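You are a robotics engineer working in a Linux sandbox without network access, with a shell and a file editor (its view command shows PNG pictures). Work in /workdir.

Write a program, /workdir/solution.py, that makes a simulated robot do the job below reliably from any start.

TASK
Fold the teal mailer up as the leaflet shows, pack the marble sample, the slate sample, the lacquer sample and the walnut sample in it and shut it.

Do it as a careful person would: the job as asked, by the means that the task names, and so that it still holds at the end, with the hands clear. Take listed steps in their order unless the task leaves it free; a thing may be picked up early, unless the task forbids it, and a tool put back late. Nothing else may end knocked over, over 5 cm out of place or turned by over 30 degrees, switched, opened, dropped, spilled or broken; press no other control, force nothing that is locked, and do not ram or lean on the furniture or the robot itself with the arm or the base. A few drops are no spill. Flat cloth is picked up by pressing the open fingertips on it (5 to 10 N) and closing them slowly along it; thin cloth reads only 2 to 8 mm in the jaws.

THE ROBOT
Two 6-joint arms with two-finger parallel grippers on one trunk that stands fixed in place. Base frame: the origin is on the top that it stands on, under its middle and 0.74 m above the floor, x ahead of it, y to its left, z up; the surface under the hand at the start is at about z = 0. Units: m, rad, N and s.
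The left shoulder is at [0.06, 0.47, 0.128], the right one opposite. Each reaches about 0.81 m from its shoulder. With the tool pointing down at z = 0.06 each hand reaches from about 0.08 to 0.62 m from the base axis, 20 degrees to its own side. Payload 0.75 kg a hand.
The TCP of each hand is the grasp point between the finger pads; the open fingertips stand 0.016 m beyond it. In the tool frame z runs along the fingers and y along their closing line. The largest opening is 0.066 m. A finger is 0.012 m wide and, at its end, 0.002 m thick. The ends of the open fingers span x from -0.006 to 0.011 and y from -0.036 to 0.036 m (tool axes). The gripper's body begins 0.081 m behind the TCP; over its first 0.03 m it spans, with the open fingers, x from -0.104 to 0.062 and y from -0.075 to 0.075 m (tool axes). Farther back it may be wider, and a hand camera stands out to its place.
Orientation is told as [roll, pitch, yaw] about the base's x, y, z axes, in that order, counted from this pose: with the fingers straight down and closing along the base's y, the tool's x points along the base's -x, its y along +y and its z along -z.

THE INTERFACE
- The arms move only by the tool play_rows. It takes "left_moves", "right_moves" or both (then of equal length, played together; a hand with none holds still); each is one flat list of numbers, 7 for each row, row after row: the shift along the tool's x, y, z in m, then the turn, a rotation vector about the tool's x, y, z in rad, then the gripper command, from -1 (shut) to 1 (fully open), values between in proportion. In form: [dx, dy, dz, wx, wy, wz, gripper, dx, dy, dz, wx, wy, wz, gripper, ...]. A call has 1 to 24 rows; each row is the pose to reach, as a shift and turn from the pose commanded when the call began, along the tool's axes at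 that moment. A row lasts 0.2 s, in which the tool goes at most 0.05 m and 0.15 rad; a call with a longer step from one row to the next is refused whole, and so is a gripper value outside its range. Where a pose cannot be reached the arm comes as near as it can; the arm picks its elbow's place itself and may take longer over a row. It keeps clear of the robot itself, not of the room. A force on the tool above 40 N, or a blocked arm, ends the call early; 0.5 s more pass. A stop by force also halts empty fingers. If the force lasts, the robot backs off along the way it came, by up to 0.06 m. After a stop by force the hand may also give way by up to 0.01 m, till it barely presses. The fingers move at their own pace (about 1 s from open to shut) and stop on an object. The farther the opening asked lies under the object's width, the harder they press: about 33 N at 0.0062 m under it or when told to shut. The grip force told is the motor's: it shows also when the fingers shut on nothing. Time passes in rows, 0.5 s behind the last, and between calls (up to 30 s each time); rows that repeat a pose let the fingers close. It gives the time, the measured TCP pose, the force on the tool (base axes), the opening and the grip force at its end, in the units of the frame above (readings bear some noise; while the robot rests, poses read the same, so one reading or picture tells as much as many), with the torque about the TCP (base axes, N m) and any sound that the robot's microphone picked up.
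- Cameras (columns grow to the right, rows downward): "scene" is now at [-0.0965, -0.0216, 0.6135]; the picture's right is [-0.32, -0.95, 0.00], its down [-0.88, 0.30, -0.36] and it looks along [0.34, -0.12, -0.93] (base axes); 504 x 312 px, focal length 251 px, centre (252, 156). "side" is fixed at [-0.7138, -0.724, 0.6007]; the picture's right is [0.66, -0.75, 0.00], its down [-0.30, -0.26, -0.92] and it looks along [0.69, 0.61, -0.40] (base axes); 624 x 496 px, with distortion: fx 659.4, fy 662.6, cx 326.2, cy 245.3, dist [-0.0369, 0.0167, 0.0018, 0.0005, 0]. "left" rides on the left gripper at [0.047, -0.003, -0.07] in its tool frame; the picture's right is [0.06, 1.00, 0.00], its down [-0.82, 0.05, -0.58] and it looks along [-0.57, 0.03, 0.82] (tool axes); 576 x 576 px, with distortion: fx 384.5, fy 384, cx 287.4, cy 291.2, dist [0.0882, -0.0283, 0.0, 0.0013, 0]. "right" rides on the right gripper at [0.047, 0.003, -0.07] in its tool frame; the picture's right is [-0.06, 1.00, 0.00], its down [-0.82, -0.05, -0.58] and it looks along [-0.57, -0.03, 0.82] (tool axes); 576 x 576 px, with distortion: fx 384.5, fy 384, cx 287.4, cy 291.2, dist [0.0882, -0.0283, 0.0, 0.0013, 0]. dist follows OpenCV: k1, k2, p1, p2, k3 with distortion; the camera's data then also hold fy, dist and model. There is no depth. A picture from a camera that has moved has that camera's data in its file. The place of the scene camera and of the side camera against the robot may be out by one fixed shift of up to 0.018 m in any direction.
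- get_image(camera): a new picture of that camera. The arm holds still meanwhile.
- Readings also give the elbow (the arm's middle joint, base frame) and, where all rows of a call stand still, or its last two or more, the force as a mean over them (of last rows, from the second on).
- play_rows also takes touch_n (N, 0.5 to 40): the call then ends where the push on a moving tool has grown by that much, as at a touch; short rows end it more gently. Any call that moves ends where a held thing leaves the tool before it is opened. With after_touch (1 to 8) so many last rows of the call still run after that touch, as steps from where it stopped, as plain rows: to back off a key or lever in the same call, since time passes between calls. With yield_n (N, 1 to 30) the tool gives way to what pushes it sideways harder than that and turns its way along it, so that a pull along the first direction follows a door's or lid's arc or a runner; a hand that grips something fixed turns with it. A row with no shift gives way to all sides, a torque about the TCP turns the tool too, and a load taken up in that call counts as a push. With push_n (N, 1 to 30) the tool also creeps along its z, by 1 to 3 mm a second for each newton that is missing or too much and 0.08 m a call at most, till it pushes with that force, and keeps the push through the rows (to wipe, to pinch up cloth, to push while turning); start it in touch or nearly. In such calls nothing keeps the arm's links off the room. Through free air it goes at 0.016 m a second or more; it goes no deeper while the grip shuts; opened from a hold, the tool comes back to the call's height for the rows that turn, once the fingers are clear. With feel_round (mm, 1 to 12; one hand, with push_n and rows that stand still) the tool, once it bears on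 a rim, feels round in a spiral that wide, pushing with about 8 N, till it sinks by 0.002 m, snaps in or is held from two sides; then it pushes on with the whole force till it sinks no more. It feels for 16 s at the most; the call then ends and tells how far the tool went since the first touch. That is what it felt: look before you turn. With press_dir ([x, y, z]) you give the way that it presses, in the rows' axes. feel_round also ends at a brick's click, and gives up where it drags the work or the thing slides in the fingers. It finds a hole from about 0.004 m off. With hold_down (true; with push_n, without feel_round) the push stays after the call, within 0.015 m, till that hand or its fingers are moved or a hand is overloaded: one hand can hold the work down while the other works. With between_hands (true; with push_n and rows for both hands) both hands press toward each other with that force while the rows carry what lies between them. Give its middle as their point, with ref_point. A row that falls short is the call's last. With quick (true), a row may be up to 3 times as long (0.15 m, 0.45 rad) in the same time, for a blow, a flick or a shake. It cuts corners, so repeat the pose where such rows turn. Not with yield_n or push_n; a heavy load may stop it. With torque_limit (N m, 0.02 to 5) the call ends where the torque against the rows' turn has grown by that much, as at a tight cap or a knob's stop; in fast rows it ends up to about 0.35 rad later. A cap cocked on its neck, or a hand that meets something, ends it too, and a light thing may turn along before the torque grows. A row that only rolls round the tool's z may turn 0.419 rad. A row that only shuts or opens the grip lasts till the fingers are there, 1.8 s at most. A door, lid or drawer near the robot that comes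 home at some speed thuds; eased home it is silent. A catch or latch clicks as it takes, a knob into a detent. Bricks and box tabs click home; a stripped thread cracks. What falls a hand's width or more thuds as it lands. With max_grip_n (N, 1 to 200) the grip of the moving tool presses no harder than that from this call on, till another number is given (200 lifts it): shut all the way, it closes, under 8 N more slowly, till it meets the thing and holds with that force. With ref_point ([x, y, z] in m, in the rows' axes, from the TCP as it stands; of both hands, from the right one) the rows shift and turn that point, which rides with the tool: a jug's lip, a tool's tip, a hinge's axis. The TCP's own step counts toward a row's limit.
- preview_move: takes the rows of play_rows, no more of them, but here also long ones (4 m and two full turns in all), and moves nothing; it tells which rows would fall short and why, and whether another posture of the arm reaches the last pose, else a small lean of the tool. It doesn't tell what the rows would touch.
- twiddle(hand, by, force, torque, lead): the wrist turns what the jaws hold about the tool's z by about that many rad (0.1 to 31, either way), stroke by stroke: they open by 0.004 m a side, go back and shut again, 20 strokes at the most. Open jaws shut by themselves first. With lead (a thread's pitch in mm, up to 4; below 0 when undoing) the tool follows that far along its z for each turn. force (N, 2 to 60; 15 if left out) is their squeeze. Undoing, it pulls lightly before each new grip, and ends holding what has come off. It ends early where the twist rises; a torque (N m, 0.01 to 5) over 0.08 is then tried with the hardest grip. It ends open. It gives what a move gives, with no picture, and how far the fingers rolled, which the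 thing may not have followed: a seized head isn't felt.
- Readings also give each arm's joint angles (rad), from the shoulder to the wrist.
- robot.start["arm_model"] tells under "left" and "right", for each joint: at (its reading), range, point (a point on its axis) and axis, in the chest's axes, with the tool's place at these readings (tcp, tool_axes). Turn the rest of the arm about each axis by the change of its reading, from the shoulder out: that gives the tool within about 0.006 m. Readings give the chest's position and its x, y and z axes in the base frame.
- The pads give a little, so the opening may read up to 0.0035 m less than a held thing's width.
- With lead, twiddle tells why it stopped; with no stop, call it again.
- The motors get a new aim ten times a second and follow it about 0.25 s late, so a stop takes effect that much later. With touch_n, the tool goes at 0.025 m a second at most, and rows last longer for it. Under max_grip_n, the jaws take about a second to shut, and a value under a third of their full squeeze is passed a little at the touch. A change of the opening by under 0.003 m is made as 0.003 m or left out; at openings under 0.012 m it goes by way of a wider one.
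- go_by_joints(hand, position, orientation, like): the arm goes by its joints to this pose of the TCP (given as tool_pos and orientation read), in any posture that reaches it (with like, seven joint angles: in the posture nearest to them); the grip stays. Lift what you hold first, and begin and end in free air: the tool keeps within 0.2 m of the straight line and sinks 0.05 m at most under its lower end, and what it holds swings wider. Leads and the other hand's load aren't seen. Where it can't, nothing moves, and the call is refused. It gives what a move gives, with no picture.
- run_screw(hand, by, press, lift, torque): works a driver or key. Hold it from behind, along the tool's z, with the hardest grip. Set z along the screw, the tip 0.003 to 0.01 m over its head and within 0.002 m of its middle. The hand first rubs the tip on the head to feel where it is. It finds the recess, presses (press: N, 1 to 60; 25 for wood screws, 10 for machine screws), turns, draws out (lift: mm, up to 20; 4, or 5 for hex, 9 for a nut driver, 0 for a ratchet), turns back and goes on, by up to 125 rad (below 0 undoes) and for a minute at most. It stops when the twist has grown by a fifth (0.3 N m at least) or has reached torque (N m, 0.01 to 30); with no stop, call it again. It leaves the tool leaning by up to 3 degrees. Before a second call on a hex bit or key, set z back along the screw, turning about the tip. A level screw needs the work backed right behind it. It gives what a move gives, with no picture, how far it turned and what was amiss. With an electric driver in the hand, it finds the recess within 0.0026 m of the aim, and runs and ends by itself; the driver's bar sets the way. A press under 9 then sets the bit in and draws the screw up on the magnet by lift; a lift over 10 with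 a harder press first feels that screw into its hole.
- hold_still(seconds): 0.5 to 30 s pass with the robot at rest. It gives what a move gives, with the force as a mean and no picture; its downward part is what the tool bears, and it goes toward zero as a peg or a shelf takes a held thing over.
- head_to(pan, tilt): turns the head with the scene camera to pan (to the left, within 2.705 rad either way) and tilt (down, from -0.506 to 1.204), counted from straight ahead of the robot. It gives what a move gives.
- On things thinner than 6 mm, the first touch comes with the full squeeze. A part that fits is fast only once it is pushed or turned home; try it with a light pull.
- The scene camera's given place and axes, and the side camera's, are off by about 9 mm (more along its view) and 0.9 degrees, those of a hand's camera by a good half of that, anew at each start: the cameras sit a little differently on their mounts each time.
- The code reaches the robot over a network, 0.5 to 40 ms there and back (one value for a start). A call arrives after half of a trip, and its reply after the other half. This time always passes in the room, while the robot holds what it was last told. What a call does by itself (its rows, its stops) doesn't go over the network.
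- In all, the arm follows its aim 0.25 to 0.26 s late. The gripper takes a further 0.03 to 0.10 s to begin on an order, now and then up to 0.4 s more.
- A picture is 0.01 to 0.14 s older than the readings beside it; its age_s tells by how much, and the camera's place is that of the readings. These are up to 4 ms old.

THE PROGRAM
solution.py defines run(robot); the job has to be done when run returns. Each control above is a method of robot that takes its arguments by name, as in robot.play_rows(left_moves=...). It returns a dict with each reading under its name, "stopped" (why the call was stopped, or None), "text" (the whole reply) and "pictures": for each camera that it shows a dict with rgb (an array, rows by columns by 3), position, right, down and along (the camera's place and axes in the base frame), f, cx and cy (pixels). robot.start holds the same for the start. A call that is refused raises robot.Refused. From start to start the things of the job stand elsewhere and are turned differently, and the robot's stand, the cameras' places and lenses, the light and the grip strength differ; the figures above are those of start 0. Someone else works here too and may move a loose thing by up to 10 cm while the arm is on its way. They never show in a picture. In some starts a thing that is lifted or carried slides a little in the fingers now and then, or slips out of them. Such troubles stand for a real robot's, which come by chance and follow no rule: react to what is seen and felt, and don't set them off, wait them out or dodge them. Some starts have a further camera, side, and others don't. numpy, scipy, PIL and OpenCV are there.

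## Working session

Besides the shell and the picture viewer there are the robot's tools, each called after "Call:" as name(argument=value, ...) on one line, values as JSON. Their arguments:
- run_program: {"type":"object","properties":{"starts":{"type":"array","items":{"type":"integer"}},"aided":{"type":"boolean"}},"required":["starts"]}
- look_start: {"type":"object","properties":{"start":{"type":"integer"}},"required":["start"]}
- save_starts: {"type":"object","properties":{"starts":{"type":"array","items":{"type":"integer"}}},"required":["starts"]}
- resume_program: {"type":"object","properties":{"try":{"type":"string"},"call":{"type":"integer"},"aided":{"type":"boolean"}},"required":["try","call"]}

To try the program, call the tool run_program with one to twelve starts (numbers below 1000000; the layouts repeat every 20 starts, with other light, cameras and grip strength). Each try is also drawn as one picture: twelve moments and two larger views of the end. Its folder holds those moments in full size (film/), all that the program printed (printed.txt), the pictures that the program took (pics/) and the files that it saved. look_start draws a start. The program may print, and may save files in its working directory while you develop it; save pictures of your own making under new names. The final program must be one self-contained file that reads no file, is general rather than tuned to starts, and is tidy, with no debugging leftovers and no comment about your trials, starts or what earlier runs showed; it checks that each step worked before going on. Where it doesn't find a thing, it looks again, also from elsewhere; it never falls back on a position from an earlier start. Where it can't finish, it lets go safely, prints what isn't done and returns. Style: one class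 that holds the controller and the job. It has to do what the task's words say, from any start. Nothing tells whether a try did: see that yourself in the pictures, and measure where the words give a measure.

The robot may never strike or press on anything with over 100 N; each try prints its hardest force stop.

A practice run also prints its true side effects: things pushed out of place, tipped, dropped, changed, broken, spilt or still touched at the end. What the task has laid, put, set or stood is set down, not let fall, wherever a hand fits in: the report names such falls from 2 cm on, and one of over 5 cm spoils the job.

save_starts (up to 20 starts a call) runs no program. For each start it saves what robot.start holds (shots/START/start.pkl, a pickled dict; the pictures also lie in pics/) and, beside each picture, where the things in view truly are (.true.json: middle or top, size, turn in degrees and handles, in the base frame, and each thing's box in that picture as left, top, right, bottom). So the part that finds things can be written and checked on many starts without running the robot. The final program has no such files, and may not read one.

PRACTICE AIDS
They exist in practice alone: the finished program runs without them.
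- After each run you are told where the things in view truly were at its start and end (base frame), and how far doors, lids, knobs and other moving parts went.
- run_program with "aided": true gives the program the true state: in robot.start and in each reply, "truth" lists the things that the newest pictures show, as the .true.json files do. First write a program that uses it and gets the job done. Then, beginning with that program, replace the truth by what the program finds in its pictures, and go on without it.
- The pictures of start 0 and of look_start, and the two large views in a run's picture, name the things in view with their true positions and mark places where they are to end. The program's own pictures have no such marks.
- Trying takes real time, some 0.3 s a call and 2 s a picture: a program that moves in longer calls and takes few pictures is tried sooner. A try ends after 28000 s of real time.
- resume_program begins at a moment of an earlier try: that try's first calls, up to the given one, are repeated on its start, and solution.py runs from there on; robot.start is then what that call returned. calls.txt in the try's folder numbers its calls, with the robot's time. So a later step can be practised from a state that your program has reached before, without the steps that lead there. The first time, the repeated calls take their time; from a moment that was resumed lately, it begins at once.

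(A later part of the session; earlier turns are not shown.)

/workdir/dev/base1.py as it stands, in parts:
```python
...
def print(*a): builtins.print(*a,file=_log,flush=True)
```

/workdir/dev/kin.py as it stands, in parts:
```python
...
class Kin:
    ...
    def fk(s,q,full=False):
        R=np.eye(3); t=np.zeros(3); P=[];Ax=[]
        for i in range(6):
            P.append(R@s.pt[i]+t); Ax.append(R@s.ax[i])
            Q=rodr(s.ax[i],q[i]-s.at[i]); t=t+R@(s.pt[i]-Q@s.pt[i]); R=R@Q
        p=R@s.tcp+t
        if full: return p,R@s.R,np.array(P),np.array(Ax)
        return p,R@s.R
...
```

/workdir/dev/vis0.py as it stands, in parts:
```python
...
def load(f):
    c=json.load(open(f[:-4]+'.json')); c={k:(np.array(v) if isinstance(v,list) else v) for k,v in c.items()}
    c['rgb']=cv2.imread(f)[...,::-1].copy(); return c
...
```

```bash
cd /workdir; cat dev/vis0.py; cat dev/fit0.py; cat solution.py | tail -80
```

```text
import numpy as np,cv2,json,glob
def load(f):
    c=json.load(open(f[:-4]+'.json')); c={k:(np.array(v) if isinstance(v,list) else v) for k,v in c.items()}
    c['rgb']=cv2.imread(f)[...,::-1].copy(); return c
def proj(c,P,R=None,p=None):
    R=np.array([c['right'],c['down'],c['along']]).T if R is None else R
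    p=c['position'] if p is None else p
    Q=(P-p)@R; z=np.maximum(Q[...,2],1e-4); x=Q[...,0]/z; y=Q[...,1]/z
    if 'dist' in c:
        k1,k2,p1,p2,k3=c['dist']; r2=np.minimum(x*x+y*y,2.0); d=1+k1*r2+k2*r2**2+k3*r2**3
        x,y=x*d+2*p1*x*y+p2*(r2+2*x*x),y*d+p1*(r2+2*y*y)+2*p2*x*y
    return np.stack([c['f']*x+c['cx'],c.get('fy',c['f'])*y+c['cy']],-1)
def rect(c,org,yaw,ur=(-0.16,0.34),vr=(-0.26,0.26),res=0.001,z=0.003,R=None,p=None):
    u=np.arange(ur[1],ur[0],-res); v=np.arange(vr[1],vr[0],-res)
    U,V=np.meshgrid(u,v,indexing='ij'); ca,sa=np.cos(yaw),np.sin(yaw)
    P=np.stack([org[0]+ca*U-sa*V,org[1]+sa*U+ca*V,0*U+z],-1)
    m=proj(c,P,R,p).astype(np.float32)
    return cv2.remap(c['rgb'],m[...,0],m[...,1],cv2.INTER_CUBIC)
import numpy as np,cv2
from scipy.spatial.transform import Rotation as Rot
from scipy.ndimage import map_coordinates as mc
from vis0 import proj
HALF=np.array([(302,0),(302,65),(299.5,74),(293,80.5),(284,83),(245,83),(245,87),(238,88),(220,141),(177,141),(160,131),(147,120),(136,108),(128,95),(122,96),(120.5,129),(107,152),(64.5,152),(62,152),(62,165),(59,165),(56,226),(-56,226),(-59,165),(-62,165),(-62,152),(-64.5,152),(-107,152),(-120.5,129),(-122,96),(-124,96),(-124,11),(-121,10.5),(-115,6.5),(-113,0)])/1000
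def edge_pts(H=HALF,step=0.005):
    P=[];N=[];I=[]
    for sg in(1,-1):
        for i,(a,b) in enumerate(zip(H[:-1],H[1:])):
            L=np.linalg.norm(b-a)
            if L<0.008 or i==13 or i==18 or i==24: continue
            t=(b-a)/L; k=max(1,int((L-0.004)/step))
            for j in range(k):
                p=a+t*(0.002+(L-0.004)*(j+.5)/k)
                if i==21 and 0.019<abs(p[0])<0.046: continue
                P.append(p*[1,sg]); N.append(np.array([t[1],-t[0]])*[1,sg]); I.append(i)
    return np.array(P),np.array(N),np.array(I)
def chans(rgb):
    g=cv2.GaussianBlur(rgb.astype(np.float32),(0,0),0.8); R,G,B=g[...,0],g[...,1],g[...,2]
    return (G+B-2*R)/(R+G+B+30), g.sum(-1)/3, (G+B)/2-R
def search(c,ch,R,p,W,Nw,rng):
    a=proj(c,W,R,p); t=np.cross(Nw,[0,0,1.]); b=proj(c,W+t*0.001,R,p)-a; b/=np.linalg.norm(b,axis=1)[:,None]+1e-9
    n=np.c_[b[:,1],-b[:,0]]; n*=np.sign(((proj(c,W+Nw*0.001,R,p)-a)*n).sum(1))[:,None]
    o=np.arange(-rng-5,rng+5.01,0.5); X=a[:,None]+o[None,:,None]*n[:,None]
    S=[mc(k,[X[...,1],X[...,0]],order=1,cval=np.nan) for k in ch]
    T,L,C=S; i=np.arange(10,len(o)-10)
    ok=(T[:,i-6]>0.12)&(T[:,i+9]<-0.05)&(L[:,i+9]>70)
    g=np.nan_to_num(C[:,i-2]-C[:,i+2]); sc=g*ok*(1-0.5*np.abs(o[i])/(rng+1))
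    j=sc.argmax(1); good=(sc.max(1)>6)&(((W-p)@R)[:,2]>0.03)
    k=np.arange(len(j)); J=i[j]
    hi=C[k,J-7]; lo=np.nan_to_num(C[k,J+8])
    seg=np.nan_to_num(C[k[:,None],J[:,None]+np.arange(-6,7)])
    w=np.clip(seg/np.maximum(hi[:,None],1)*1.0,0,1)
    d=o[J]-3.25+0.5*w.sum(1)
    good&=np.isfinite(d)
    return good,a+np.nan_to_num(d)[:,None]*n,n
def fit(c,W,Nw,R,p,rngs=(40,25,12,6,4,3)):
    ch=chans(c['rgb']); R0,p0=R,p; x=np.zeros(6)
    pose=lambda x:(Rot.from_rotvec(x[3:]).as_matrix()@R0,p0+x[:3])
    for rng in rngs:
        good,q,n=search(c,ch,*pose(x),W,Nw,rng)
        Wg,q,n=W[good],q[good],n[good]
        if good.sum()<10: return None
        f=lambda x:((proj(c,Wg,*pose(x))-q)*n).sum(1)
        for it in range(6):
            r=f(x); J=np.array([(f(x+1e-5*e)-r)/1e-5 for e in np.eye(6)]).T
            w=1/(1+(r/max(0.7,rng/5))**2); Pr=np.diag([1/.02**2]*3+[1/.08**2]*3)*max(1,rng/3)**2
            H=J.T@(w[:,None]*J)+Pr; x=x-np.linalg.solve(H,J.T@(w*r)+Pr@x)
    return dict(R=pose(x)[0],p=pose(x)[1],H=H,r=f(x),good=good,q=q,n=n,W=Wg)
def mailer_pose(truths):
    ref={'teal mailer':(0,0),'teal mailer lid':(.1845,0),'teal mailer tuck flap':(.272,0),'teal mailer back wall':(.0931,0),'teal mailer front wall':(-.092,0)}
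    for s,g in(('left',1),('right',-1)):
        for n,u,v in(('lid wing',.1855,.1104),('back ear',.0918,.1223),('front ear',-.0918,.1223),('inner wall',0,.1992),('wall top',0,.1648),('outer wall',0,.13)): ref[f'teal mailer {s} {n}']=(u,g*v)
    T={t['name']:t['centre'][:2] for t in truths if t['name'] in ref}
    a=np.array([complex(*ref[n]) for n in T]); b=np.array([complex(*T[n]) for n in T])
    r=((b-b.mean())*np.conj(a-a.mean())).sum(); r/=abs(r); o=b.mean()-r*a.mean()
    return np.array([o.real,o.imag,np.angle(r)])
        s.cmd={h:s.meas(h) for h in('left','right')}
        s.g={h:float(np.clip(s.last[h+'_grip_width']/0.033-1,-1,1)) for h in s.cmd}
    def meas(s,h):
        return np.array(s.last[h+'_tool_pos'],float),ori(s.last[h+'_orientation'])
    def play(s,paths,**kw):
        n=max(len(p) for p in paths.values())
        paths={h:list(p)+[p[-1]]*(n-len(p)) for h,p in paths.items()}
        for i in range(0,n,24):
            a={}
            for h,P in paths.items():
                pc,Rc=s.cmd[h]; rows=[]
                for q,Q,g in P[i:i+24]: rows+=list(Rc.T@(q-pc))+list(rv(Rc.T@Q))+[g]
                a[h+'_moves']=[float(x) for x in rows]
            s.last=s.r.play_rows(**a,**kw)
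            st=s.last['stopped']
            for h,P in paths.items():
                ch=P[i:i+24]
                if st:
                    m=re.search(r'row (\d+)',st); k=int(m.group(1))-1 if m else len(ch)-1
                    pts=[s.cmd[h]]+[c[:2] for c in ch]; a0,a1=pts[k],pts[k+1]; d=a1[0]-a0[0]
                    t=(s.meas(h)[0]-a0[0])@d/max(d@d,1e-12)
                    s.cmd[h]=(a0[0]+t*d,a0[1]@ex(rv(a0[1].T@a1[1])*np.clip(t,0,1))); s.g[h]=ch[k][2]
                else: s.cmd[h]=ch[-1][:2]; s.g[h]=ch[-1][2]
            if st:
                print('STOP',st[:150]); return False
        return True
    def line(s,h,p,R=None,g=None,v=0.04,w=0.12,hold=0,frm=None):
        p0,Ra=frm or s.cmd[h]; R=Ra if R is None else R; p=np.array(p,float); g=s.g[h] if g is None else g
        r=rv(Ra.T@R); n=max(1,int(np.ceil(max(np.linalg.norm(p-p0)/v,np.linalg.norm(r)/w))))
        P=[(p0+(p-p0)*k/n,Ra@ex(r*k/n),g) for k in range(1,n+1)]
        return P+[P[-1]]*hold
    def go(s,h,p,R=None,g=None,v=0.04,w=0.12,hold=0,quiet=False,**kw):
        ok=s.play({h:s.line(h,p,R,g,v,w,hold)},**kw)
        if not quiet: s.show(h)
        return ok
    def by(s,h,d,**kw): return s.go(h,s.cmd[h][0]+A(d),**kw)
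    def show(s,h):
        m=s.meas(h); p,R=s.cmd[h]
        print(h[0],'at',m[0].round(4),'err',((m[0]-p)*1000).round(1),'rot',np.degrees(rv(m[1]@R.T)).round(1),'F',s.last[h+'_wrist_force'],'w',s.last[h+'_grip_width'])
    def tr(s,tag='',cams=('scene',)):
        T={}
        for c in cams:
            for t in s.r.get_image(camera=c)['truth']: T[t['name']]=t
        m=T.get('teal mailer',{})
        print('TR',tag,m.get('centre'),m.get('yaw'),m.get('tilt'),{n[12:]:t['now'] for n,t in T.items() if 'now' in t and 'mailer' in n and abs(t['now'])>0.5},len(T))
        return T
import builtins
_log=open('log.txt','w')
def print(*a): builtins.print(*a,file=_log,flush=True)
def run(robot):
    b=B(robot); D=[]
    m=[t for t in robot.start['truth'] if t['name']=='teal mailer'][0]; c=A(m['centre'])
    robot.head_to(pan=0.5,tilt=1.2)
    rng=np.random.default_rng(1)
    def snap(h,tag=''):
        r=robot.get_image(camera=h)
        D.append(dict(h=h,tag=tag,pic=r['pictures'][h],truth=r['truth'],cmd=b.cmd[h],g=b.g[h],last={k:v for k,v in b.last.items() if k not in('pictures','text','truth')}))
    for h,sg in(('left',1),('right',-1)):
        home=[0.25,sg*0.3,0.25]
        b.go(h,home,ori([0,0,0]))
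        for k in range(22):
            for tries in range(50):
                tilt=rng.uniform(0.0,0.85) if h=='left' else rng.uniform(0.35,0.9)
                az=-sg*np.pi/2+rng.uniform(-0.7,0.7)
                z=A([np.sin(tilt)*np.cos(az),np.sin(tilt)*np.sin(az),-np.cos(tilt)])
                yaw=(-np.pi/2*rng.uniform(0,1.7)) if h=='left' else (np.pi/2*rng.uniform(0.2,1.5))
                ax=np.cross([0,0,-1],z); R=ex(ax/np.linalg.norm(ax)*tilt)@ori([0,0,yaw])
                tgt=c+A([rng.uniform(0,0.1),rng.uniform(-0.05,0.05),0])
                look=R@A([-0.40,0,0.92]); cam=tgt-look*rng.uniform(0.19,0.30); p=cam-R@A([0.047,0,-0.07])
                if p[2]<0.075 or p[0]>0.31 or np.hypot(*(p-0.1*z)[:2])<0.17: continue
                pc,Rc=b.cmd[h]
                t=robot.preview_move(**{h+'_moves':[float(x) for x in list(Rc.T@(p-pc))+list(rv(Rc.T@R))+[1]]})['text']
                if 'every row' in t: break
            b.go(h,p,R,v=0.045,w=0.14); snap(h)
        b.go(h,home,ori([0,0,0]))
    b.go('left',[0.26,0.10,0.14],ori([0,0,0]),g=-1)
    b.go('right',[0.26,-0.08,0.20],tool([0,np.cos(0.6),-np.sin(0.6)],[-1,0,0])); snap('right','hand')
    b.go('left',[0.26,0.10,0.14],ori([0,0,-np.pi/2]),g=-1); snap('right','hand')
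    b.go('left',[0.26,0.10,0.14],ori([0,0,-np.pi/2]),g=1,hold=4); snap('right','hand')
    pickle.dump(dict(D=D,start=robot.start),open('data.pkl','wb'))
```

View /workdir/start0/pics/000_scene.png

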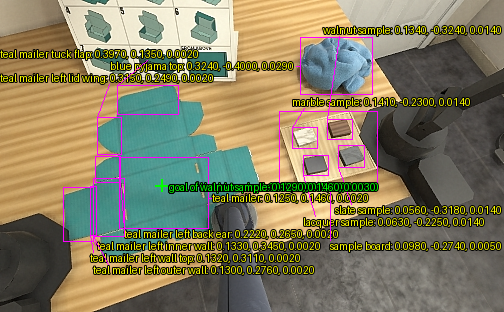

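View /workdir/start0/pics/000_side.png

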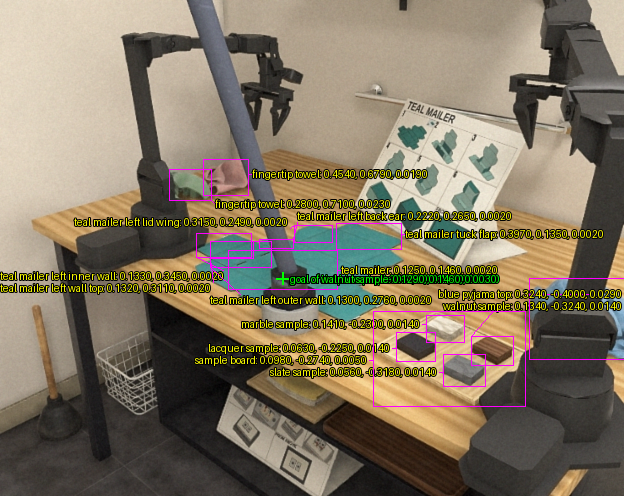

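```bash
cd /workdir/dev; python -c "
import pickle,numpy as np
np.set_printoptions(precision=4,suppress=True,linewidth=200)
d=pickle.load(open('cal0.pkl','rb'))
print(d.keys()); print(d['am']); print(d['m']); o=d['out'][0]; print(o.keys()); print({k:v for k,v in o['c'].items() if k!='rgb'}); print(o['last']); print(o['f'].keys())
print(len(d['out']))
"
```

```text
dict_keys(['out', 'am', 'm'])
{'left': {'at': [0.00524, -0.06493, 0.0, 1.73556, -0.00192, 1.49261, 0.00419], 'range': [[-3.05433, 3.05433], [-1.81514, 1.22173], [0.0, 0.0], [0.03491, 3.10669], [-3.05433, 3.05433], [-1.8326, 2.19911], [-3.05433, 3.05433]], 'point': [[0.06, 0.47, -0.048], [0.06, 0.47, 0.0], [0.06, 0.47, 0.0], [0.0999, 0.4698, 0.3033], [0.2989, 0.4688, 0.2833], [0.3984, 0.4682, 0.2734], [0.3962, 0.4685, 0.1687]], 'axis': [[0.0, 0.0, -1.0], [0.0052, 1.0, 0.0], [0.0, 0.0, 0.0], [0.0052, 1.0, 0.0], [-0.995, 0.0052, 0.0996], [0.0054, 1.0, 0.002], [0.0216, -0.0021, 0.9998]], 'slides': [False, False, False, False, False, False, False], 'tcp': [0.3942, 0.4687, 0.0737], 'tool_axes': [[-0.9998, 0.0003, 0.0208], [0.0004, 1.0, 0.0021], [-0.0208, 0.0021, -0.9998]]}, 'right': {'at': [0.6243, -0.22585, 0.0, 1.49016, 0.00052, 1.89455, 0.62169], 'range': [[-3.05433, 3.05433], [-1.81514, 1.22173], [0.0, 0.0], [0.03491, 3.10669], [-3.05433, 3.05433], [-1.8326, 2.19911], [-3.05433, 3.05433]], 'point': [[0.06, -0.47, -0.048], [0.06, -0.47, 0.0], [0.06, -0.47, 0.0], [0.0526, -0.4753, 0.3058], [0.2073, -0.3639, 0.3661], [0.2847, -0.3081, 0.3963], [0.2832, -0.3092, 0.2915]], 'axis': [[0.0, 0.0, 1.0], [-0.5846, 0.8114, 0.0], [0.0, 0.0, 0.0], [-0.5846, 0.8114, 0.0], [0.7736, 0.5573, 0.3017], [-0.5847, 0.8113, 0.0005], [-0.0144, -0.0097, -0.9998]], 'slides': [False, False, False, False, False, False, False], 'tcp': [0.2819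, -0.3101, 0.1965], 'tool_axes': [[-0.9999, -0.0019, 0.0136], [-0.002, 1.0, -0.0097], [-0.0136, -0.0097, -0.9999]]}}
[ 0.1248  0.1462 -0.0413]
dict_keys(['h', 'f', 'c', 'last', 'cmd'])
{'position': array([0.083 , 0.2284, 0.1696]), 'right': array([ 0.3471,  0.9086, -0.2322]), 'down': array([ 0.5894, -0.0188,  0.8076]), 'along': array([ 0.7294, -0.4172, -0.542 ]), 'f': 384.5, 'cx': 287.4, 'cy': 291.2, 'fy': 384.0, 'dist': array([ 0.0882, -0.0283,  0.    ,  0.0013,  0.    ]), 'model': 'radial', 'age_s': 0.04}
{'stopped': None, 'time_s': 4.8, 'left_tool_pos': [0.1434, 0.1935, 0.1223], 'left_orientation': [-0.229, -0.372, -0.337], 'left_wrist_force': [0.8, -0.6, 2.4], 'left_moment': [-0.01, 0.04, 0.0], 'left_grip_width': 0.066, 'left_gripper_force': 0.0, 'left_joint angles': [1.421, -0.394, 0.0, 2.391, -0.297, 0.784, 1.213], 'left_elbow': [0.051, 0.5291, 0.428], 'right_tool_pos': [0.2821, -0.3099, 0.3246], 'right_orientation': [-0.008, 0.012, 0.002], 'right_wrist_force': [0.1, 0.9, 0.0], 'right_moment': [0.07, -0.05, 0.03], 'right_grip_width': 0.066, 'right_gripper_force': 0.1, 'right_joint angles': [0.625, -0.225, 0.0, 1.491, 0.002, 1.894, 0.621], 'right_elbow': [0.053, -0.4751, 0.434], "left joints allow a turn about the tool's z of": [4.189, -1.745], 'chest position': [-0.0, 0.0001, 0.128], 'chest axes': [[1.0, 0.0, 0.0], [0.0, 1.0, 0.0], [0.0, 0.0, 1.0]], 'head pan, tilt': [0.497, 1.201]}
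dict_keys(['R', 'p', 'H', 'r', 'good', 'q', 'n', 'W'])
44
```

```bash
cd /workdir/dev; cat > calfit.py <<'EOF'
import pickle,numpy as np,sys
from scipy.spatial.transform import Rotation as Rot
from scipy.optimize import least_squares
from kin import Kin
from vis0 import proj
np.set_printoptions(precision=2,suppress=True,linewidth=200)
R0=np.diag([-1.,1,-1])
ori=lambda r:Rot.from_euler('xyz',r).as_matrix()@R0
ex=lambda v:Rot.from_rotvec(v).as_matrix()
rv=lambda R:Rot.from_matrix(R).as_rotvec()
def grav(K,q):
    p,R,P,Ax=K.fk(q,True)
    ms=[(1,0.79,P[1]+0.68*(P[2]-P[1])),(2,0.32,P[2]+0.35*(P[4]-P[2])),(3,0.41,P[2]+0.83*(P[4]-P[2])),(4,0.115,P[4]+0.047*R[:,2]),(5,0.25,P[4]+0.09*R[:,2]),(5,0.42,P[4]+0.1*R[:,2]-0.02*R[:,0]),(5,0.17,P[4]+0.15*R[:,2])]
    return np.array([sum(np.cross(c-P[i],[0,0,-9.81*m])@Ax[i] for k,m,c in ms if k>=i) for i in range(6)])
for f in('cal0.pkl','cal9.pkl'):
  d=pickle.load(open(f,'rb'))
  for h in('left','right'):
    K=Kin(d['am'][h],np.array([0,0,.128]))
    O=[o for o in d['out'] if o['h']==h and o['f'] is not None]
    rows=[]
    for o in O:
        q=np.array(o['last'][h+'_joint angles'])[K.I]; p=np.array(o['last'][h+'_tool_pos']); R=ori(o['last'][h+'_orientation'])
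        c=o['c']; Rc=np.array([c['right'],c['down'],c['along']]).T; pc=c['position']
        _,_,P,Ax=K.fk(q,True)
        e=np.r_[o['f']['p']-pc,rv(o['f']['R']@Rc.T)]
        J=np.r_[np.cross(Ax,pc-P).T,Ax.T]
        M=np.zeros((6,6)); M[:3,:3]=R; M[3:,3:]=R
        Bs=np.eye(6); Bs[:3,3:]=np.cross(np.eye(3),pc-P[1]).T
        C=np.linalg.inv(o['f']['H'])*0.5**2*4+np.diag([.0003**2]*3+[.001**2]*3)
        rows.append((e,J,M,Bs,grav(K,q),np.linalg.cholesky(np.linalg.inv(C)).T,q,p,pc))
    for name in('none','mount','off','off+mount','off+mount+sag','off+mount+sag+back','off+mount+sag+back+base'):
        As=[];bs=[];A0=[]
        for e,J,M,Bs,g,L,q,p,pc in rows:
            cols=[np.zeros((6,1))];pr=[1]
            if 'off' in name: cols.append(J);pr+=[.03]*6
            if 'mount' in name: cols.append(M);pr+=[.005]*3+[.015]*3
            if 'sag' in name: cols.append((J*g)[:,1:]);pr+=[.01,.01,.05,.05,.05]
            if 'back' in name: cols.append((J*np.tanh(g/0.03))[:,1:]);pr+=[.02]*5
            if 'base' in name: cols.append(Bs);pr+=[.003]*3+[.005]*3
            a=np.hstack(cols);A0.append(a);As.append(L@a);bs.append(L@e)
        x=np.linalg.lstsq(np.vstack(As+[np.diag(1/np.array(pr))]),np.r_[np.concatenate(bs),np.zeros(len(pr))],rcond=None)[0]
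        res=np.array([r[0]-a@x for r,a in zip(rows,A0)])
        tip=np.array([r[:3]+np.cross(r[3:],w[7]-w[8]) for r,w in zip(res,rows)])
        print(f,h,name,'rms mm',np.sqrt((res[:,:3]**2).mean(0))*1000,'deg',np.degrees(np.sqrt((res[:,3:]**2).mean(0))),'tcp',np.sqrt((tip**2).mean(0))*1000)
        if 'sag' in name: print('     ',x[1:]*1000)
EOF
python calfit.py
```

```text
cal0.pkl left none rms mm [2.43 3.23 4.29] deg [1.59 0.76 0.88] tcp [3.1  2.45 3.28]
cal0.pkl left mount rms mm [2.48 2.9  3.81] deg [1.13 0.83 0.57] tcp [2.81 2.39 3.12]
cal0.pkl left off rms mm [2.28 3.25 3.91] deg [0.81 0.32 0.28] tcp [1.79 2.45 3.2 ]
cal0.pkl left off+mount rms mm [2.13 3.08 3.69] deg [0.76 0.3  0.27] tcp [1.63 2.34 3.02]
cal0.pkl left off+mount+sag rms mm [2.13 3.08 3.67] deg [0.77 0.3  0.28] tcp [1.63 2.33 3.  ]
      [  6.2   -1.75   0.36 -26.23   3.87  29.51  -2.06   0.41  -0.04   3.87   2.08  -6.19  -0.14   0.09   0.76   0.76 -34.67]
cal0.pkl left off+mount+sag+back rms mm [2.13 3.08 3.65] deg [0.77 0.3  0.28] tcp [1.62 2.34 2.98]
      [  6.42  -1.93  -1.63 -26.51   3.89  29.81  -2.06   0.43  -0.04   3.97   1.89  -6.26  -0.36   0.75   0.49   0.21 -17.13   0.98  -0.72   0.14   0.22  -1.07]
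cal0.pkl left off+mount+sag+back+base rms mm [2.12 2.95 3.43] deg [0.72 0.29 0.27] tcp [1.62 2.26 2.8 ]
      [  9.65 -10.14   4.15 -25.73   4.3   32.37  -1.49  -0.21  -2.47   3.88   1.81  -6.95   0.62   0.03  -2.5   -1.05 -49.81   0.27   1.85   0.44   0.22   0.94   2.45  -2.03  -1.37   2.05  -1.26  -0.27]
cal0.pkl right none rms mm [4.31 3.07 2.25] deg [0.37 1.58 2.49] tcp [2.75 2.25 2.58]
cal0.pkl right mount rms mm [3.31 2.03 1.18] deg [0.35 0.59 0.54] tcp [2.64 1.84 1.  ]
cal0.pkl right off rms mm [3.07 2.31 1.51] deg [0.25 0.56 0.55] tcp [2.15 2.1  1.27]
cal0.pkl right off+mount rms mm [3.24 1.97 1.06] deg [0.18 0.36 0.5 ] tcp [2.42 1.74 0.86]
cal0.pkl right off+mount+sag rms mm [3.33 1.91 1.02] deg [0.18 0.34 0.53] tcp [2.48 1.68 0.83]
      [  4.3    1.74  -5.38 -18.78  17.54 -22.32  -0.97  -1.51  -2.56  -0.98 -12.42  -5.59   0.02  -0.62  -2.89  -0.15 -82.71]
cal0.pkl right off+mount+sag+back rms mm [3.33 1.91 1.02] deg [0.18 0.34 0.55] tcp [2.47 1.68 0.83]
      [  4.51   1.67  -4.65 -19.92  18.43 -21.9   -1.    -1.51  -2.76  -1.   -12.68  -5.08  -0.    -0.34  -1.67  -0.01   4.55   0.74  -2.07  -1.58  -1.13  -5.32]
cal0.pkl right off+mount+sag+back+base rms mm [3.17 1.98 0.89] deg [0.21 0.34 0.53] tcp [2.34 1.67 0.74]
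      [  7.41 -11.12  -3.46 -23.48  17.19 -19.5   -0.79   0.    -2.91   3.84 -12.68  -5.91   0.52   1.29  -8.38   1.23 -18.06  -4.94  -1.54  -0.35  -1.3   -3.76   3.27   1.29  -2.79  -2.03   8.22   0.21]
cal9.pkl left none rms mm [5.42 5.15 4.1 ] deg [1.67 3.08 3.39] tcp [5.29 7.68 5.95]
cal9.pkl left mount rms mm [3.8  5.16 5.38] deg [2.71 2.21 1.47] tcp [4.46 7.39 6.75]
cal9.pkl left off rms mm [3.93 3.5  2.82] deg [0.49 0.6  0.56] tcp [3.35 3.45 2.56]
cal9.pkl left off+mount rms mm [5.49 3.53 2.32] deg [0.58 0.64 0.74] tcp [4.39 2.98 1.88]
cal9.pkl left off+mount+sag rms mm [5.2  3.58 2.46] deg [0.56 0.61 0.71] tcp [4.16 3.04 2.  ]
      [ -27.85   -3.68   -6.98   67.85   -1.71    2.02   -0.21   -5.31   -6.18   -3.15   -4.51   -4.     -0.29    4.      2.4    -6.91 -175.58]
cal9.pkl left off+mount+sag+back rms mm [5.24 3.56 2.53] deg [0.55 0.61 0.72] tcp [4.2  3.02 2.07]
      [-27.65  -4.91  -4.42  67.67  -1.96   2.75  -0.19  -5.25  -6.19  -3.24  -4.17  -3.46   0.91   3.9    5.26  -8.17 -93.12  -2.41  -1.96  -1.39   0.19  -4.14]
cal9.pkl left off+mount+sag+back+base rms mm [5.03 3.12 2.17] deg [0.45 0.6  0.69] tcp [3.99 2.68 1.85]
      [-16.71  -7.97  -5.5   70.89  -6.37  10.92   0.11  -5.93  -6.96  -0.52  -5.55  -5.19   2.42   6.21  12.55  -1.97 -75.46  -1.24  -2.45   0.02   0.02  -4.85   4.15  -0.86   1.25  -1.76 -10.19   0.46]
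cal9.pkl right none rms mm [5.09 5.16 4.1 ] deg [0.98 2.04 1.05] tcp [2.76 4.46 5.06]
cal9.pkl right mount rms mm [2.36 2.96 2.44] deg [0.8  0.71 0.67] tcp [2.08 2.87 2.1 ]
cal9.pkl right off rms mm [2.89 1.8  2.73] deg [0.61 0.62 0.63] tcp [2.3  1.46 2.37]
cal9.pkl right off+mount rms mm [2.1  1.85 1.99] deg [0.39 0.53 0.53] tcp [1.63 1.58 1.63]
cal9.pkl right off+mount+sag rms mm [2.18 1.83 1.91] deg [0.41 0.38 0.47] tcp [1.71 1.62 1.53]
      [  -8.94   -3.55   -9.26   30.62   19.75  -12.66    2.32   -2.55   -3.29  -14.94   -2.12   -2.34    0.48   -0.4    10.51   12.37 -269.87]
cal9.pkl right off+mount+sag+back rms mm [2.18 1.83 1.83] deg [0.4  0.34 0.47] tcp [1.68 1.64 1.46]
      [ -8.9   -1.28 -11.95  29.62  20.29 -11.04   2.19  -2.77  -3.41 -14.72  -2.7   -4.35   0.3    1.64  20.74  13.47 -22.48  -0.57  -5.31  -5.34  -1.5  -11.97]
cal9.pkl right off+mount+sag+back+base rms mm [1.61 1.47 1.58] deg [0.26 0.26 0.39] tcp [1.31 1.38 1.41]
      [  1.83  11.3  -25.42  21.04   3.09  -7.1    1.74  -1.3    5.67 -11.21  -4.6   -1.6   -0.23   7.82  24.99  24.21 -56.45   5.02 -11.3   -5.45  -2.53 -13.56   6.73  -6.13  10.69  13.49   9.78   0.05]
```

```bash
cd /workdir/dev; cat > calfit2.py <<'EOF'
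exec(open('calfit.py').read().split("for f in(")[0])
for f in('cal0.pkl','cal9.pkl'):
  d=pickle.load(open(f,'rb'))
  for h in('left','right'):
    K=Kin(d['am'][h],np.array([0,0,.128]))
    O=[o for o in d['out'] if o['h']==h and o['f'] is not None]
    rows=[]
    for o in O:
        q=np.array(o['last'][h+'_joint angles'])[K.I]; p=np.array(o['last'][h+'_tool_pos']); R=ori(o['last'][h+'_orientation'])
        c=o['c']; Rc=np.array([c['right'],c['down'],c['along']]).T; pc=c['position']
        _,_,P,Ax=K.fk(q,True)
        e=np.r_[o['f']['p']-pc,rv(o['f']['R']@Rc.T)]
        J=np.r_[np.cross(Ax,pc-P).T,Ax.T]
        M=np.zeros((6,6)); M[:3,:3]=R; M[3:,3:]=R
        Bs=np.eye(6); Bs[:3,3:]=np.cross(np.eye(3),pc-P[1]).T
        C=np.linalg.inv(o['f']['H'])*0.5**2*4+np.diag([.0003**2]*3+[.001**2]*3)
        rows.append((e,J,M,Bs,grav(K,q),np.linalg.cholesky(np.linalg.inv(C)).T,q,p,pc,o))
    name='off+mount+sag'
    As=[];bs=[];A0=[]
    for e,J,M,Bs,g,L,q,p,pc,o in rows:
        cols=[np.zeros((6,1))];pr=[1]
        if 'off' in name: cols.append(J);pr+=[.03]*6
        if 'mount' in name: cols.append(M);pr+=[.005]*3+[.015]*3
        if 'sag' in name: cols.append((J*g)[:,1:]);pr+=[.01,.01,.05,.05,.05]
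        a=np.hstack(cols);A0.append(a);As.append(L@a);bs.append(L@e)
    w=np.ones(len(rows))
    for it in range(20):
        x=np.linalg.lstsq(np.vstack([a*k for a,k in zip(As,w)]+[np.diag(1/np.array(pr))]),np.r_[np.concatenate([a*k for a,k in zip(bs,w)]),np.zeros(len(pr))],rcond=None)[0]
        chi=np.array([np.linalg.norm(b-a@x) for a,b in zip(As,bs)]); w=1/np.sqrt(1+(chi/3)**2)
    print(f,h,x[1:]*1000)
    for r,a,k in zip(rows,A0,chi):
        e=r[0]-a@x; o=r[-1]; s=np.sqrt(np.diag(np.linalg.inv(o['f']['H'])))*.5
        print('  n',len(o['f']['r']),'rms %.2f chi %.1f'%(np.sqrt((o['f']['r']**2).mean()),k),'tcp',(e[:3]+np.cross(e[3:],r[7]-r[8]))*1000,np.degrees(e[3:]),'g',r[4][1:],'sd',s[:3].max().round(4)*1000)
EOF
python calfit2.py
```

```text
cal0.pkl left [  5.79  -1.42   2.98 -26.11   4.34  28.68  -2.06   0.27   0.08   3.64   1.53  -6.69  -0.16  -0.65   1.44   1.58 -34.47]
  n 89 rms 0.46 chi 1.6 tcp [-0.02 -0.36  0.21] [ 0.18 -0.02  0.15] g [2.84 4.15 0.24 0.33 0.02] sd 0.7
  n 88 rms 0.45 chi 2.6 tcp [ 0.29  1.14 -0.79] [-0.2   0.02 -0.07] g [ 0.04  3.86 -0.58 -0.1   0.01] sd 0.8
  n 70 rms 0.34 chi 1.9 tcp [ 0.29 -1.34 -1.39] [-0.08 -0.19 -0.01] g [3.36 4.11 0.11 0.3  0.01] sd 1.1
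  n 80 rms 0.79 chi 2.4 tcp [0.9  0.39 0.14] [-0.06  0.14  0.13] g [ 3.03  4.22 -0.19  0.12 -0.  ] sd 0.5
  n 93 rms 0.38 chi 4.3 tcp [ 0.31  2.   -1.23] [-0.25  0.14 -0.27] g [-1.04  4.79  0.18  0.66 -0.01] sd 0.5
  n 128 rms 0.71 chi 3.2 tcp [-0.53 -0.18  0.11] [ 0.12 -0.27 -0.13] g [ 2.95  4.19  0.03  0.1  -0.  ] sd 0.4
  n 67 rms 0.55 chi 3.4 tcp [-0.11  0.48  2.63] [ 0.4  -0.18  0.24] g [ 2.98  3.8  -0.46 -0.07 -0.01] sd 0.7
  n 67 rms 0.55 chi 6.0 tcp [ 4.99 -7.17  7.83] [ 2.16  0.84 -0.67] g [ 3.96  4.23 -0.05  0.17 -0.01] sd 1.8
  n 94 rms 0.76 chi 3.7 tcp [ 1.18 -0.86 -0.18] [0.05 0.23 0.1 ] g [ 4.15  4.   -0.21  0.03 -0.  ] sd 0.4
  n 82 rms 0.45 chi 5.2 tcp [ 0.08 -0.6   9.13] [1.69 0.12 0.16] g [ 3.8   3.88 -0.25  0.04  0.01] sd 1.1
  n 65 rms 0.43 chi 5.4 tcp [ 3.52 -6.4   6.03] [ 2.18  0.91 -0.3 ] g [ 4.6   4.11 -0.13  0.17 -0.01] sd 1.0
  n 79 rms 0.43 chi 3.2 tcp [-2.04  0.65  0.64] [0.21 0.13 0.37] g [ 0.3   4.18  0.29  0.31 -0.04] sd 1.3
  n 31 rms 0.26 chi 1.6 tcp [2.24 2.35 1.27] [ 0.1  -0.05 -0.51] g [ 3.77  3.02 -0.49 -0.35 -0.  ] sd 6.4
  n 86 rms 0.47 chi 2.9 tcp [-0.89 -2.93  1.63] [0.54 0.   0.3 ] g [ 2.26  3.86 -0.42  0.06  0.04] sd 1.1
  n 102 rms 0.55 chi 1.8 tcp [-0.14 -0.58 -0.32] [-0.   -0.06  0.01] g [ 3.49  4.09 -0.    0.15  0.  ] sd 0.5
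  n 84 rms 0.46 chi 0.9 tcp [ 0.23 -0.2  -0.17] [-0.06  0.07 -0.1 ] g [ 1.13  3.82 -0.34  0.08 -0.04] sd 1.3
  n 123 rms 0.43 chi 2.7 tcp [ 1.44  0.7  -0.32] [-0.14  0.04 -0.35] g [ 0.96  3.52 -0.58 -0.26  0.06] sd 0.9
  n 112 rms 0.43 chi 3.9 tcp [ 0.19 -0.98  0.76] [0.12 0.16 0.1 ] g [ 2.33  3.65 -0.48 -0.12  0.04] sd 0.2
  n 67 rms 0.59 chi 2.4 tcp [2.26 0.52 1.6 ] [ 0.36  0.17 -0.39] g [ 1.66  4.26  0.03  0.48 -0.03] sd 1.3
  n 90 rms 0.58 chi 1.9 tcp [0.45 0.64 0.49] [ 0.    0.   -0.13] g [3.94 4.12 0.01 0.12 0.  ] sd 1.0
  n 146 rms 0.49 chi 2.9 tcp [ 0.44 -0.34 -0.65] [ 0.02 -0.1   0.09] g [-0.43  4.04 -0.64 -0.08 -0.05] sd 0.2
  n 97 rms 0.58 chi 2.6 tcp [-1.38 -1.    1.  ] [0.19 0.04 0.36] g [ 2.57  3.93 -0.11  0.41  0.04] sd 0.7
cal0.pkl right [  4.56   2.76  -5.64 -19.31  18.48 -22.24  -0.79  -1.4   -2.7   -0.18 -12.96  -5.09   0.03  -0.93  -4.22  -0.42 -74.6 ]
  n 88 rms 0.57 chi 1.5 tcp [ 0.05  0.57 -0.6 ] [-0.   -0.07 -0.01] g [ 8.31  4.21 -0.34  0.27  0.04] sd 0.6
  n 114 rms 0.53 chi 4.3 tcp [ 0.39 -0.53 -1.47] [0.23 0.1  0.06] g [ 5.96  4.03 -0.34  0.21  0.02] sd 0.2
  n 66 rms 0.40 chi 4.2 tcp [ 7.28  1.96 -0.28] [-0.16  0.85  1.31] g [ 9.07  4.31 -0.4   0.19  0.01] sd 1.5
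  n 99 rms 0.37 chi 4.6 tcp [ 1.05  0.33 -0.24] [0.13 0.08 0.26] g [ 6.24  3.83 -0.08  0.39  0.04] sd 0.3
  n 115 rms 0.77 chi 1.7 tcp [0.16 0.25 0.1 ] [-0.09 -0.01  0.11] g [ 7.56  4.36 -0.21  0.36  0.04] sd 0.7
  n 90 rms 0.66 chi 2.0 tcp [-0.19  0.32  1.19] [-0.3  -0.1  -0.07] g [ 8.83  4.35 -0.33  0.21  0.02] sd 0.4
  n 98 rms 0.33 chi 3.3 tcp [ 0.46  0.42 -0.06] [0.02 0.11 0.31] g [ 7.24  4.08 -0.19  0.36  0.04] sd 0.5
  n 71 rms 0.43 chi 2.3 tcp [-0.2   0.77 -0.66] [ 0.01 -0.07 -0.12] g [ 8.15  4.29 -0.05  0.47  0.01] sd 1.4
  n 73 rms 0.45 chi 2.5 tcp [ 0.77  1.11 -1.43] [ 0.16 -0.15  0.18] g [ 8.43  4.35 -0.    0.45  0.01] sd 0.9
  n 113 rms 0.60 chi 2.7 tcp [-0.16 -1.37 -0.28] [ 0.12 -0.01  0.07] g [ 6.99  4.36 -0.19  0.45  0.05] sd 0.8
  n 160 rms 0.50 chi 6.7 tcp [ 1.81 -3.29 -1.15] [0.36 0.14 0.23] g [ 5.02  4.18 -0.23  0.36  0.05] sd 0.3
  n 122 rms 0.49 chi 2.2 tcp [-0.3   0.06 -0.07] [ 0.02  0.09 -0.14] g [ 7.86  3.96 -0.49  0.02  0.05] sd 0.2
  n 81 rms 0.62 chi 4.7 tcp [-0.24 -1.77 -0.3 ] [0.25 0.07 0.11] g [ 7.2   4.3  -0.16  0.44  0.01] sd 0.6
  n 84 rms 0.56 chi 3.8 tcp [ 0.73 -1.98 -0.4 ] [ 0.12  0.08 -0.17] g [ 6.64  4.31 -0.23  0.4  -0.01] sd 0.5
  n 86 rms 0.73 chi 2.8 tcp [ 0.38  0.74 -0.4 ] [ 0.04 -0.1   0.14] g [ 8.6   4.37 -0.25  0.32  0.03] sd 0.8
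  n 61 rms 0.24 chi 3.4 tcp [-0.34  3.67  0.59] [-0.43 -0.06 -0.25] g [ 8.58  4.32 -0.06  0.44  0.02] sd 1.3
  n 126 rms 0.58 chi 4.3 tcp [ 0.06 -1.19 -0.8 ] [ 0.05 -0.17 -0.07] g [ 7.6   4.17 -0.48  0.12  0.05] sd 0.3
  n 83 rms 0.52 chi 1.9 tcp [-0.2   0.82 -0.97] [ 0.14 -0.12 -0.05] g [ 7.69  4.24 -0.28  0.36  0.03] sd 0.7
  n 78 rms 0.81 chi 4.9 tcp [ 8.68  4.41 -2.13] [-0.13  1.31  2.  ] g [ 9.65  4.48  0.01  0.38 -0.03] sd 1.3
  n 89 rms 0.56 chi 2.2 tcp [ 1.08  0.36 -0.62] [0.27 0.15 0.15] g [ 6.27  3.94 -0.09  0.53  0.02] sd 0.6
  n 60 rms 0.56 chi 1.5 tcp [-0.16  0.39  0.42] [-0.02  0.01 -0.13] g [ 8.9   4.3  -0.39  0.28  0.02] sd 1.4
  n 86 rms 0.47 chi 5.1 tcp [ 1.11  0.29 -0.95] [0.09 0.05 0.38] g [ 8.62  4.3  -0.27  0.22  0.03] sd 0.5
cal9.pkl left [ -27.13   -3.91   -6.15   67.49   -1.39    4.81   -0.13   -4.7    -6.08   -3.11   -4.52    0.35    0.      3.61    0.96   -4.27 -116.25]
  n 77 rms 0.53 chi 7.1 tcp [2.03 0.82 1.12] [-0.14  0.41  0.39] g [2.1  4.21 0.26 0.32 0.02] sd 1.0
  n 67 rms 0.28 chi 3.6 tcp [ 0.01 -4.96 -1.99] [ 0.44 -0.24  0.69] g [2.65 4.19 0.13 0.3  0.01] sd 1.2
  n 84 rms 0.60 chi 7.4 tcp [10.16 -5.85  1.71] [ 0.92  1.33 -0.6 ] g [ 2.32  4.24 -0.2   0.13 -0.  ] sd 1.7
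  n 87 rms 0.50 chi 4.8 tcp [ 4.62 -4.38  0.27] [ 0.4   0.45 -0.88] g [ 2.63  3.91 -0.45 -0.1   0.01] sd 1.7
  n 112 rms 0.80 chi 3.5 tcp [ 0.34  1.54 -0.58] [-0.28  0.13 -0.29] g [2.21 4.23 0.02 0.12 0.  ] sd 0.4
  n 80 rms 0.52 chi 4.9 tcp [ 4.71 -4.93  0.4 ] [ 0.61  0.39 -0.47] g [ 2.36  3.78 -0.48 -0.11 -0.01] sd 1.8
  n 72 rms 0.75 chi 6.4 tcp [ 6.17 -1.26  0.18] [ 0.08  1.17 -1.33] g [ 3.26  4.26 -0.07  0.18 -0.01] sd 1.5
  n 77 rms 0.67 chi 9.3 tcp [ 0.53 -3.32  2.8 ] [ 0.73 -0.12  0.58] g [ 3.46  4.01 -0.22  0.03 -0.  ] sd 0.4
  n 68 rms 0.68 chi 4.5 tcp [ 7.18 -2.81  0.77] [ 0.52  0.73 -1.33] g [ 3.09  3.91 -0.26  0.03  0.01] sd 1.4
  n 75 rms 0.51 chi 7.9 tcp [ 4.2  -2.46  4.83] [ 1.62  1.39 -0.04] g [ 3.87  4.13 -0.14  0.18 -0.01] sd 0.9
  n 76 rms 0.46 chi 11.5 tcp [-0.6  -0.37  0.21] [0.46 0.95 0.34] g [-0.33  4.23  0.46  0.17 -0.04] sd 0.6
  n 63 rms 0.33 chi 5.5 tcp [6.96 2.9  1.64] [ 0.38 -0.   -1.49] g [-0.22  4.45 -0.03  0.63 -0.03] sd 2.7
  n 79 rms 0.34 chi 5.4 tcp [ 1.35 -2.8  -2.01] [-0.14 -0.43 -0.18] g [ 1.26  3.57  0.47 -0.1   0.01] sd 2.0
  n 111 rms 0.67 chi 6.2 tcp [ 0.44  0.99 -1.86] [-0.63 -0.12 -0.44] g [ 2.63  3.69  0.41 -0.17 -0.02] sd 0.6
  n 100 rms 0.35 chi 1.8 tcp [ 0.35  0.31 -0.28] [-0.03 -0.06 -0.18] g [-0.3   4.13  0.55  0.04  0.02] sd 0.5
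  n 136 rms 0.49 chi 11.8 tcp [ 1.27  4.31 -0.72] [-0.37  0.21  0.27] g [ 2.75  2.77  0.48 -0.47 -0.06] sd 0.5
  n 95 rms 0.57 chi 4.8 tcp [ 0.05  0.08 -0.64] [ 0.32 -0.3  -0.22] g [ 3.94  3.69  0.38 -0.16 -0.01] sd 1.0
  n 101 rms 0.44 chi 6.4 tcp [ 0.81 -0.37 -1.36] [0.11 0.25 0.45] g [ 2.61  2.98  0.49 -0.39  0.04] sd 0.8
  n 80 rms 0.53 chi 10.0 tcp [ 5.56  0.79 -3.6 ] [-0.74 -0.19  0.47] g [ 2.63  2.87  0.49 -0.44 -0.  ] sd 1.0
  n 105 rms 0.57 chi 6.7 tcp [ 2.87  1.71 -4.14] [-0.28 -0.84 -0.06] g [ 2.84  3.86  0.44 -0.17 -0.  ] sd 1.1
  n 137 rms 0.62 chi 8.2 tcp [-0.05  0.32  1.22] [-0.16  0.06  0.64] g [ 2.66  2.82  0.47 -0.53 -0.03] sd 0.6
  n 105 rms 0.79 chi 8.8 tcp [ 0.2   4.42 -1.6 ] [-0.36 -0.46 -0.17] g [ 2.91  3.55  0.41 -0.21 -0.04] sd 0.4
cal9.pkl right [ -10.12    0.92   -2.58   33.05   20.84  -15.75    2.99   -2.16   -4.04  -13.22   -2.34   -2.82    0.39   -2.67    6.99   10.16 -171.18]
  n 100 rms 0.64 chi 10.8 tcp [ 1.23 -3.31 -0.62] [ 0.11  0.08 -0.44] g [ 9.17  4.38 -0.31  0.23  0.02] sd 0.4
  n 80 rms 0.53 chi 7.7 tcp [ 3.18  1.27 -1.61] [0.38 0.38 0.75] g [ 8.68  4.33 -0.03  0.47  0.01] sd 0.6
  n 79 rms 0.63 chi 7.4 tcp [ 2.57 -0.43 -2.04] [ 0.61 -0.38  0.97] g [8.89 4.43 0.02 0.44 0.01] sd 0.7
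  n 137 rms 0.50 chi 12.5 tcp [ 0.09  1.8  -1.28] [-0.29 -0.62  0.13] g [ 8.26  4.06 -0.47  0.08  0.05] sd 0.2
  n 105 rms 0.64 chi 6.5 tcp [ 1.02 -0.07 -1.5 ] [ 0.14  0.49 -0.21] g [ 7.03  4.36 -0.21  0.42 -0.01] sd 0.3
  n 86 rms 0.59 chi 6.6 tcp [ 0.18 -0.48 -1.94] [ 0.33 -0.44  0.7 ] g [ 8.99  4.44 -0.24  0.34  0.03] sd 0.7
  n 132 rms 0.65 chi 3.4 tcp [ 1.25  0.03 -1.27] [0.07 0.02 0.  ] g [ 7.91  4.24 -0.47  0.16  0.05] sd 0.4
  n 97 rms 0.81 chi 8.7 tcp [0.11 1.32 1.01] [0.5  0.14 0.24] g [ 8.01  4.3  -0.25  0.4   0.03] sd 0.6
  n 68 rms 0.41 chi 5.5 tcp [ 2.1  -3.82 -2.2 ] [ 0.92  0.17 -0.15] g [10.13  4.52  0.02  0.38 -0.03] sd 0.8
  n 51 rms 0.36 chi 8.7 tcp [ 0.4   3.2  -2.04] [ 0.2  -0.45  0.67] g [ 9.37  4.36 -0.37  0.31  0.02] sd 1.9
  n 90 rms 0.54 chi 3.1 tcp [-1.28  1.2   1.95] [-0.24  0.15 -0.29] g [ 8.98  4.35 -0.26  0.25  0.03] sd 0.6
  n 76 rms 0.36 chi 6.6 tcp [ 2.23 -1.28 -1.63] [ 0.12 -0.11  0.57] g [ 8.96  4.38 -0.35  0.27  0.05] sd 0.5
  n 106 rms 0.46 chi 2.7 tcp [ 0.68 -0.91 -1.06] [0.26 0.21 0.1 ] g [ 9.48  4.45 -0.35  0.28  0.04] sd 0.5
  n 78 rms 0.43 chi 1.0 tcp [ 0.11 -0.04 -0.  ] [-0.    0.06 -0.07] g [ 7.32  4.03 -0.4   0.14 -0.  ] sd 0.3
  n 54 rms 0.70 chi 10.7 tcp [-0.1  -0.03  0.73] [0.39 0.81 0.35] g [ 9.73  4.51 -0.21  0.42 -0.01] sd 2.2
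  n 130 rms 0.41 chi 18.5 tcp [ 1.82  2.58 -0.37] [-0.11 -0.63  1.08] g [ 6.44  3.8  -0.37 -0.06  0.04] sd 0.2
  n 81 rms 0.41 chi 6.4 tcp [-0.22 -0.23 -1.6 ] [0.57 0.31 0.31] g [ 8.89  4.4  -0.21  0.43  0.03] sd 0.6
  n 137 rms 0.61 chi 5.7 tcp [-0.88 -0.24 -1.57] [ 0.26  0.17 -0.27] g [ 8.56  4.22 -0.51  0.08 -0.  ] sd 0.2
  n 94 rms 0.45 chi 11.0 tcp [ 2.86 -0.44 -0.19] [ 0.27 -0.07  0.96] g [ 8.8   4.38 -0.23  0.32  0.03] sd 0.5
  n 83 rms 0.44 chi 4.9 tcp [ 1.38 -1.37  0.03] [-0.33 -0.03  0.16] g [ 9.45  4.44 -0.35  0.32  0.04] sd 0.9
  n 126 rms 0.53 chi 12.2 tcp [-3.03  1.89 -0.57] [-0.37  0.27 -0.37] g [ 8.58  3.99 -0.6  -0.07  0.03] sd 0.2
  n 75 rms 0.51 chi 9.8 tcp [ 2.41 -0.31 -1.13] [0.71 0.8  0.15] g [ 7.97  4.28 -0.14  0.38 -0.01] sd 0.5
```

```bash
cd /workdir; python -c "
import pickle,cv2,numpy as np
d=pickle.load(open('runs/013_start0/data.pkl','rb'))['D']
im=[x['pic']['rgb'] for x in d if x['tag']=='hand']
cv2.imwrite('pics/hand3.png',np.hstack(im)[...,::-1])
"; ls runs; ls runs/012*/ runs/012*/pics | head -40
```

```text
002_start0
003_start0
004_start0
005_start0
006_start0
007_start0
008_start0
009_start0
010_start0
011_start0
012_start0
013_start0
013_start9
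runs/012_start0/:
calls.txt
film
film.png
log.txt
pics
printed.txt
solution.py

runs/012_start0/pics:
000_left.json
000_left.png
000_right.json
000_right.png
000_scene.json
000_scene.png
000_side.json
000_side.png
013_scene.json
013_scene.png
015_scene.json
015_scene.png
017_scene.json
017_scene.png
018_left.json
018_left.png
020_scene.json
020_scene.png
023_scene.json
023_scene.png
024_left.json
024_left.png
027_scene.json
027_scene.png
029_scene.json
029_scene.png
032_scene.json
032_scene.png
034_scene.json
034_scene.png
```

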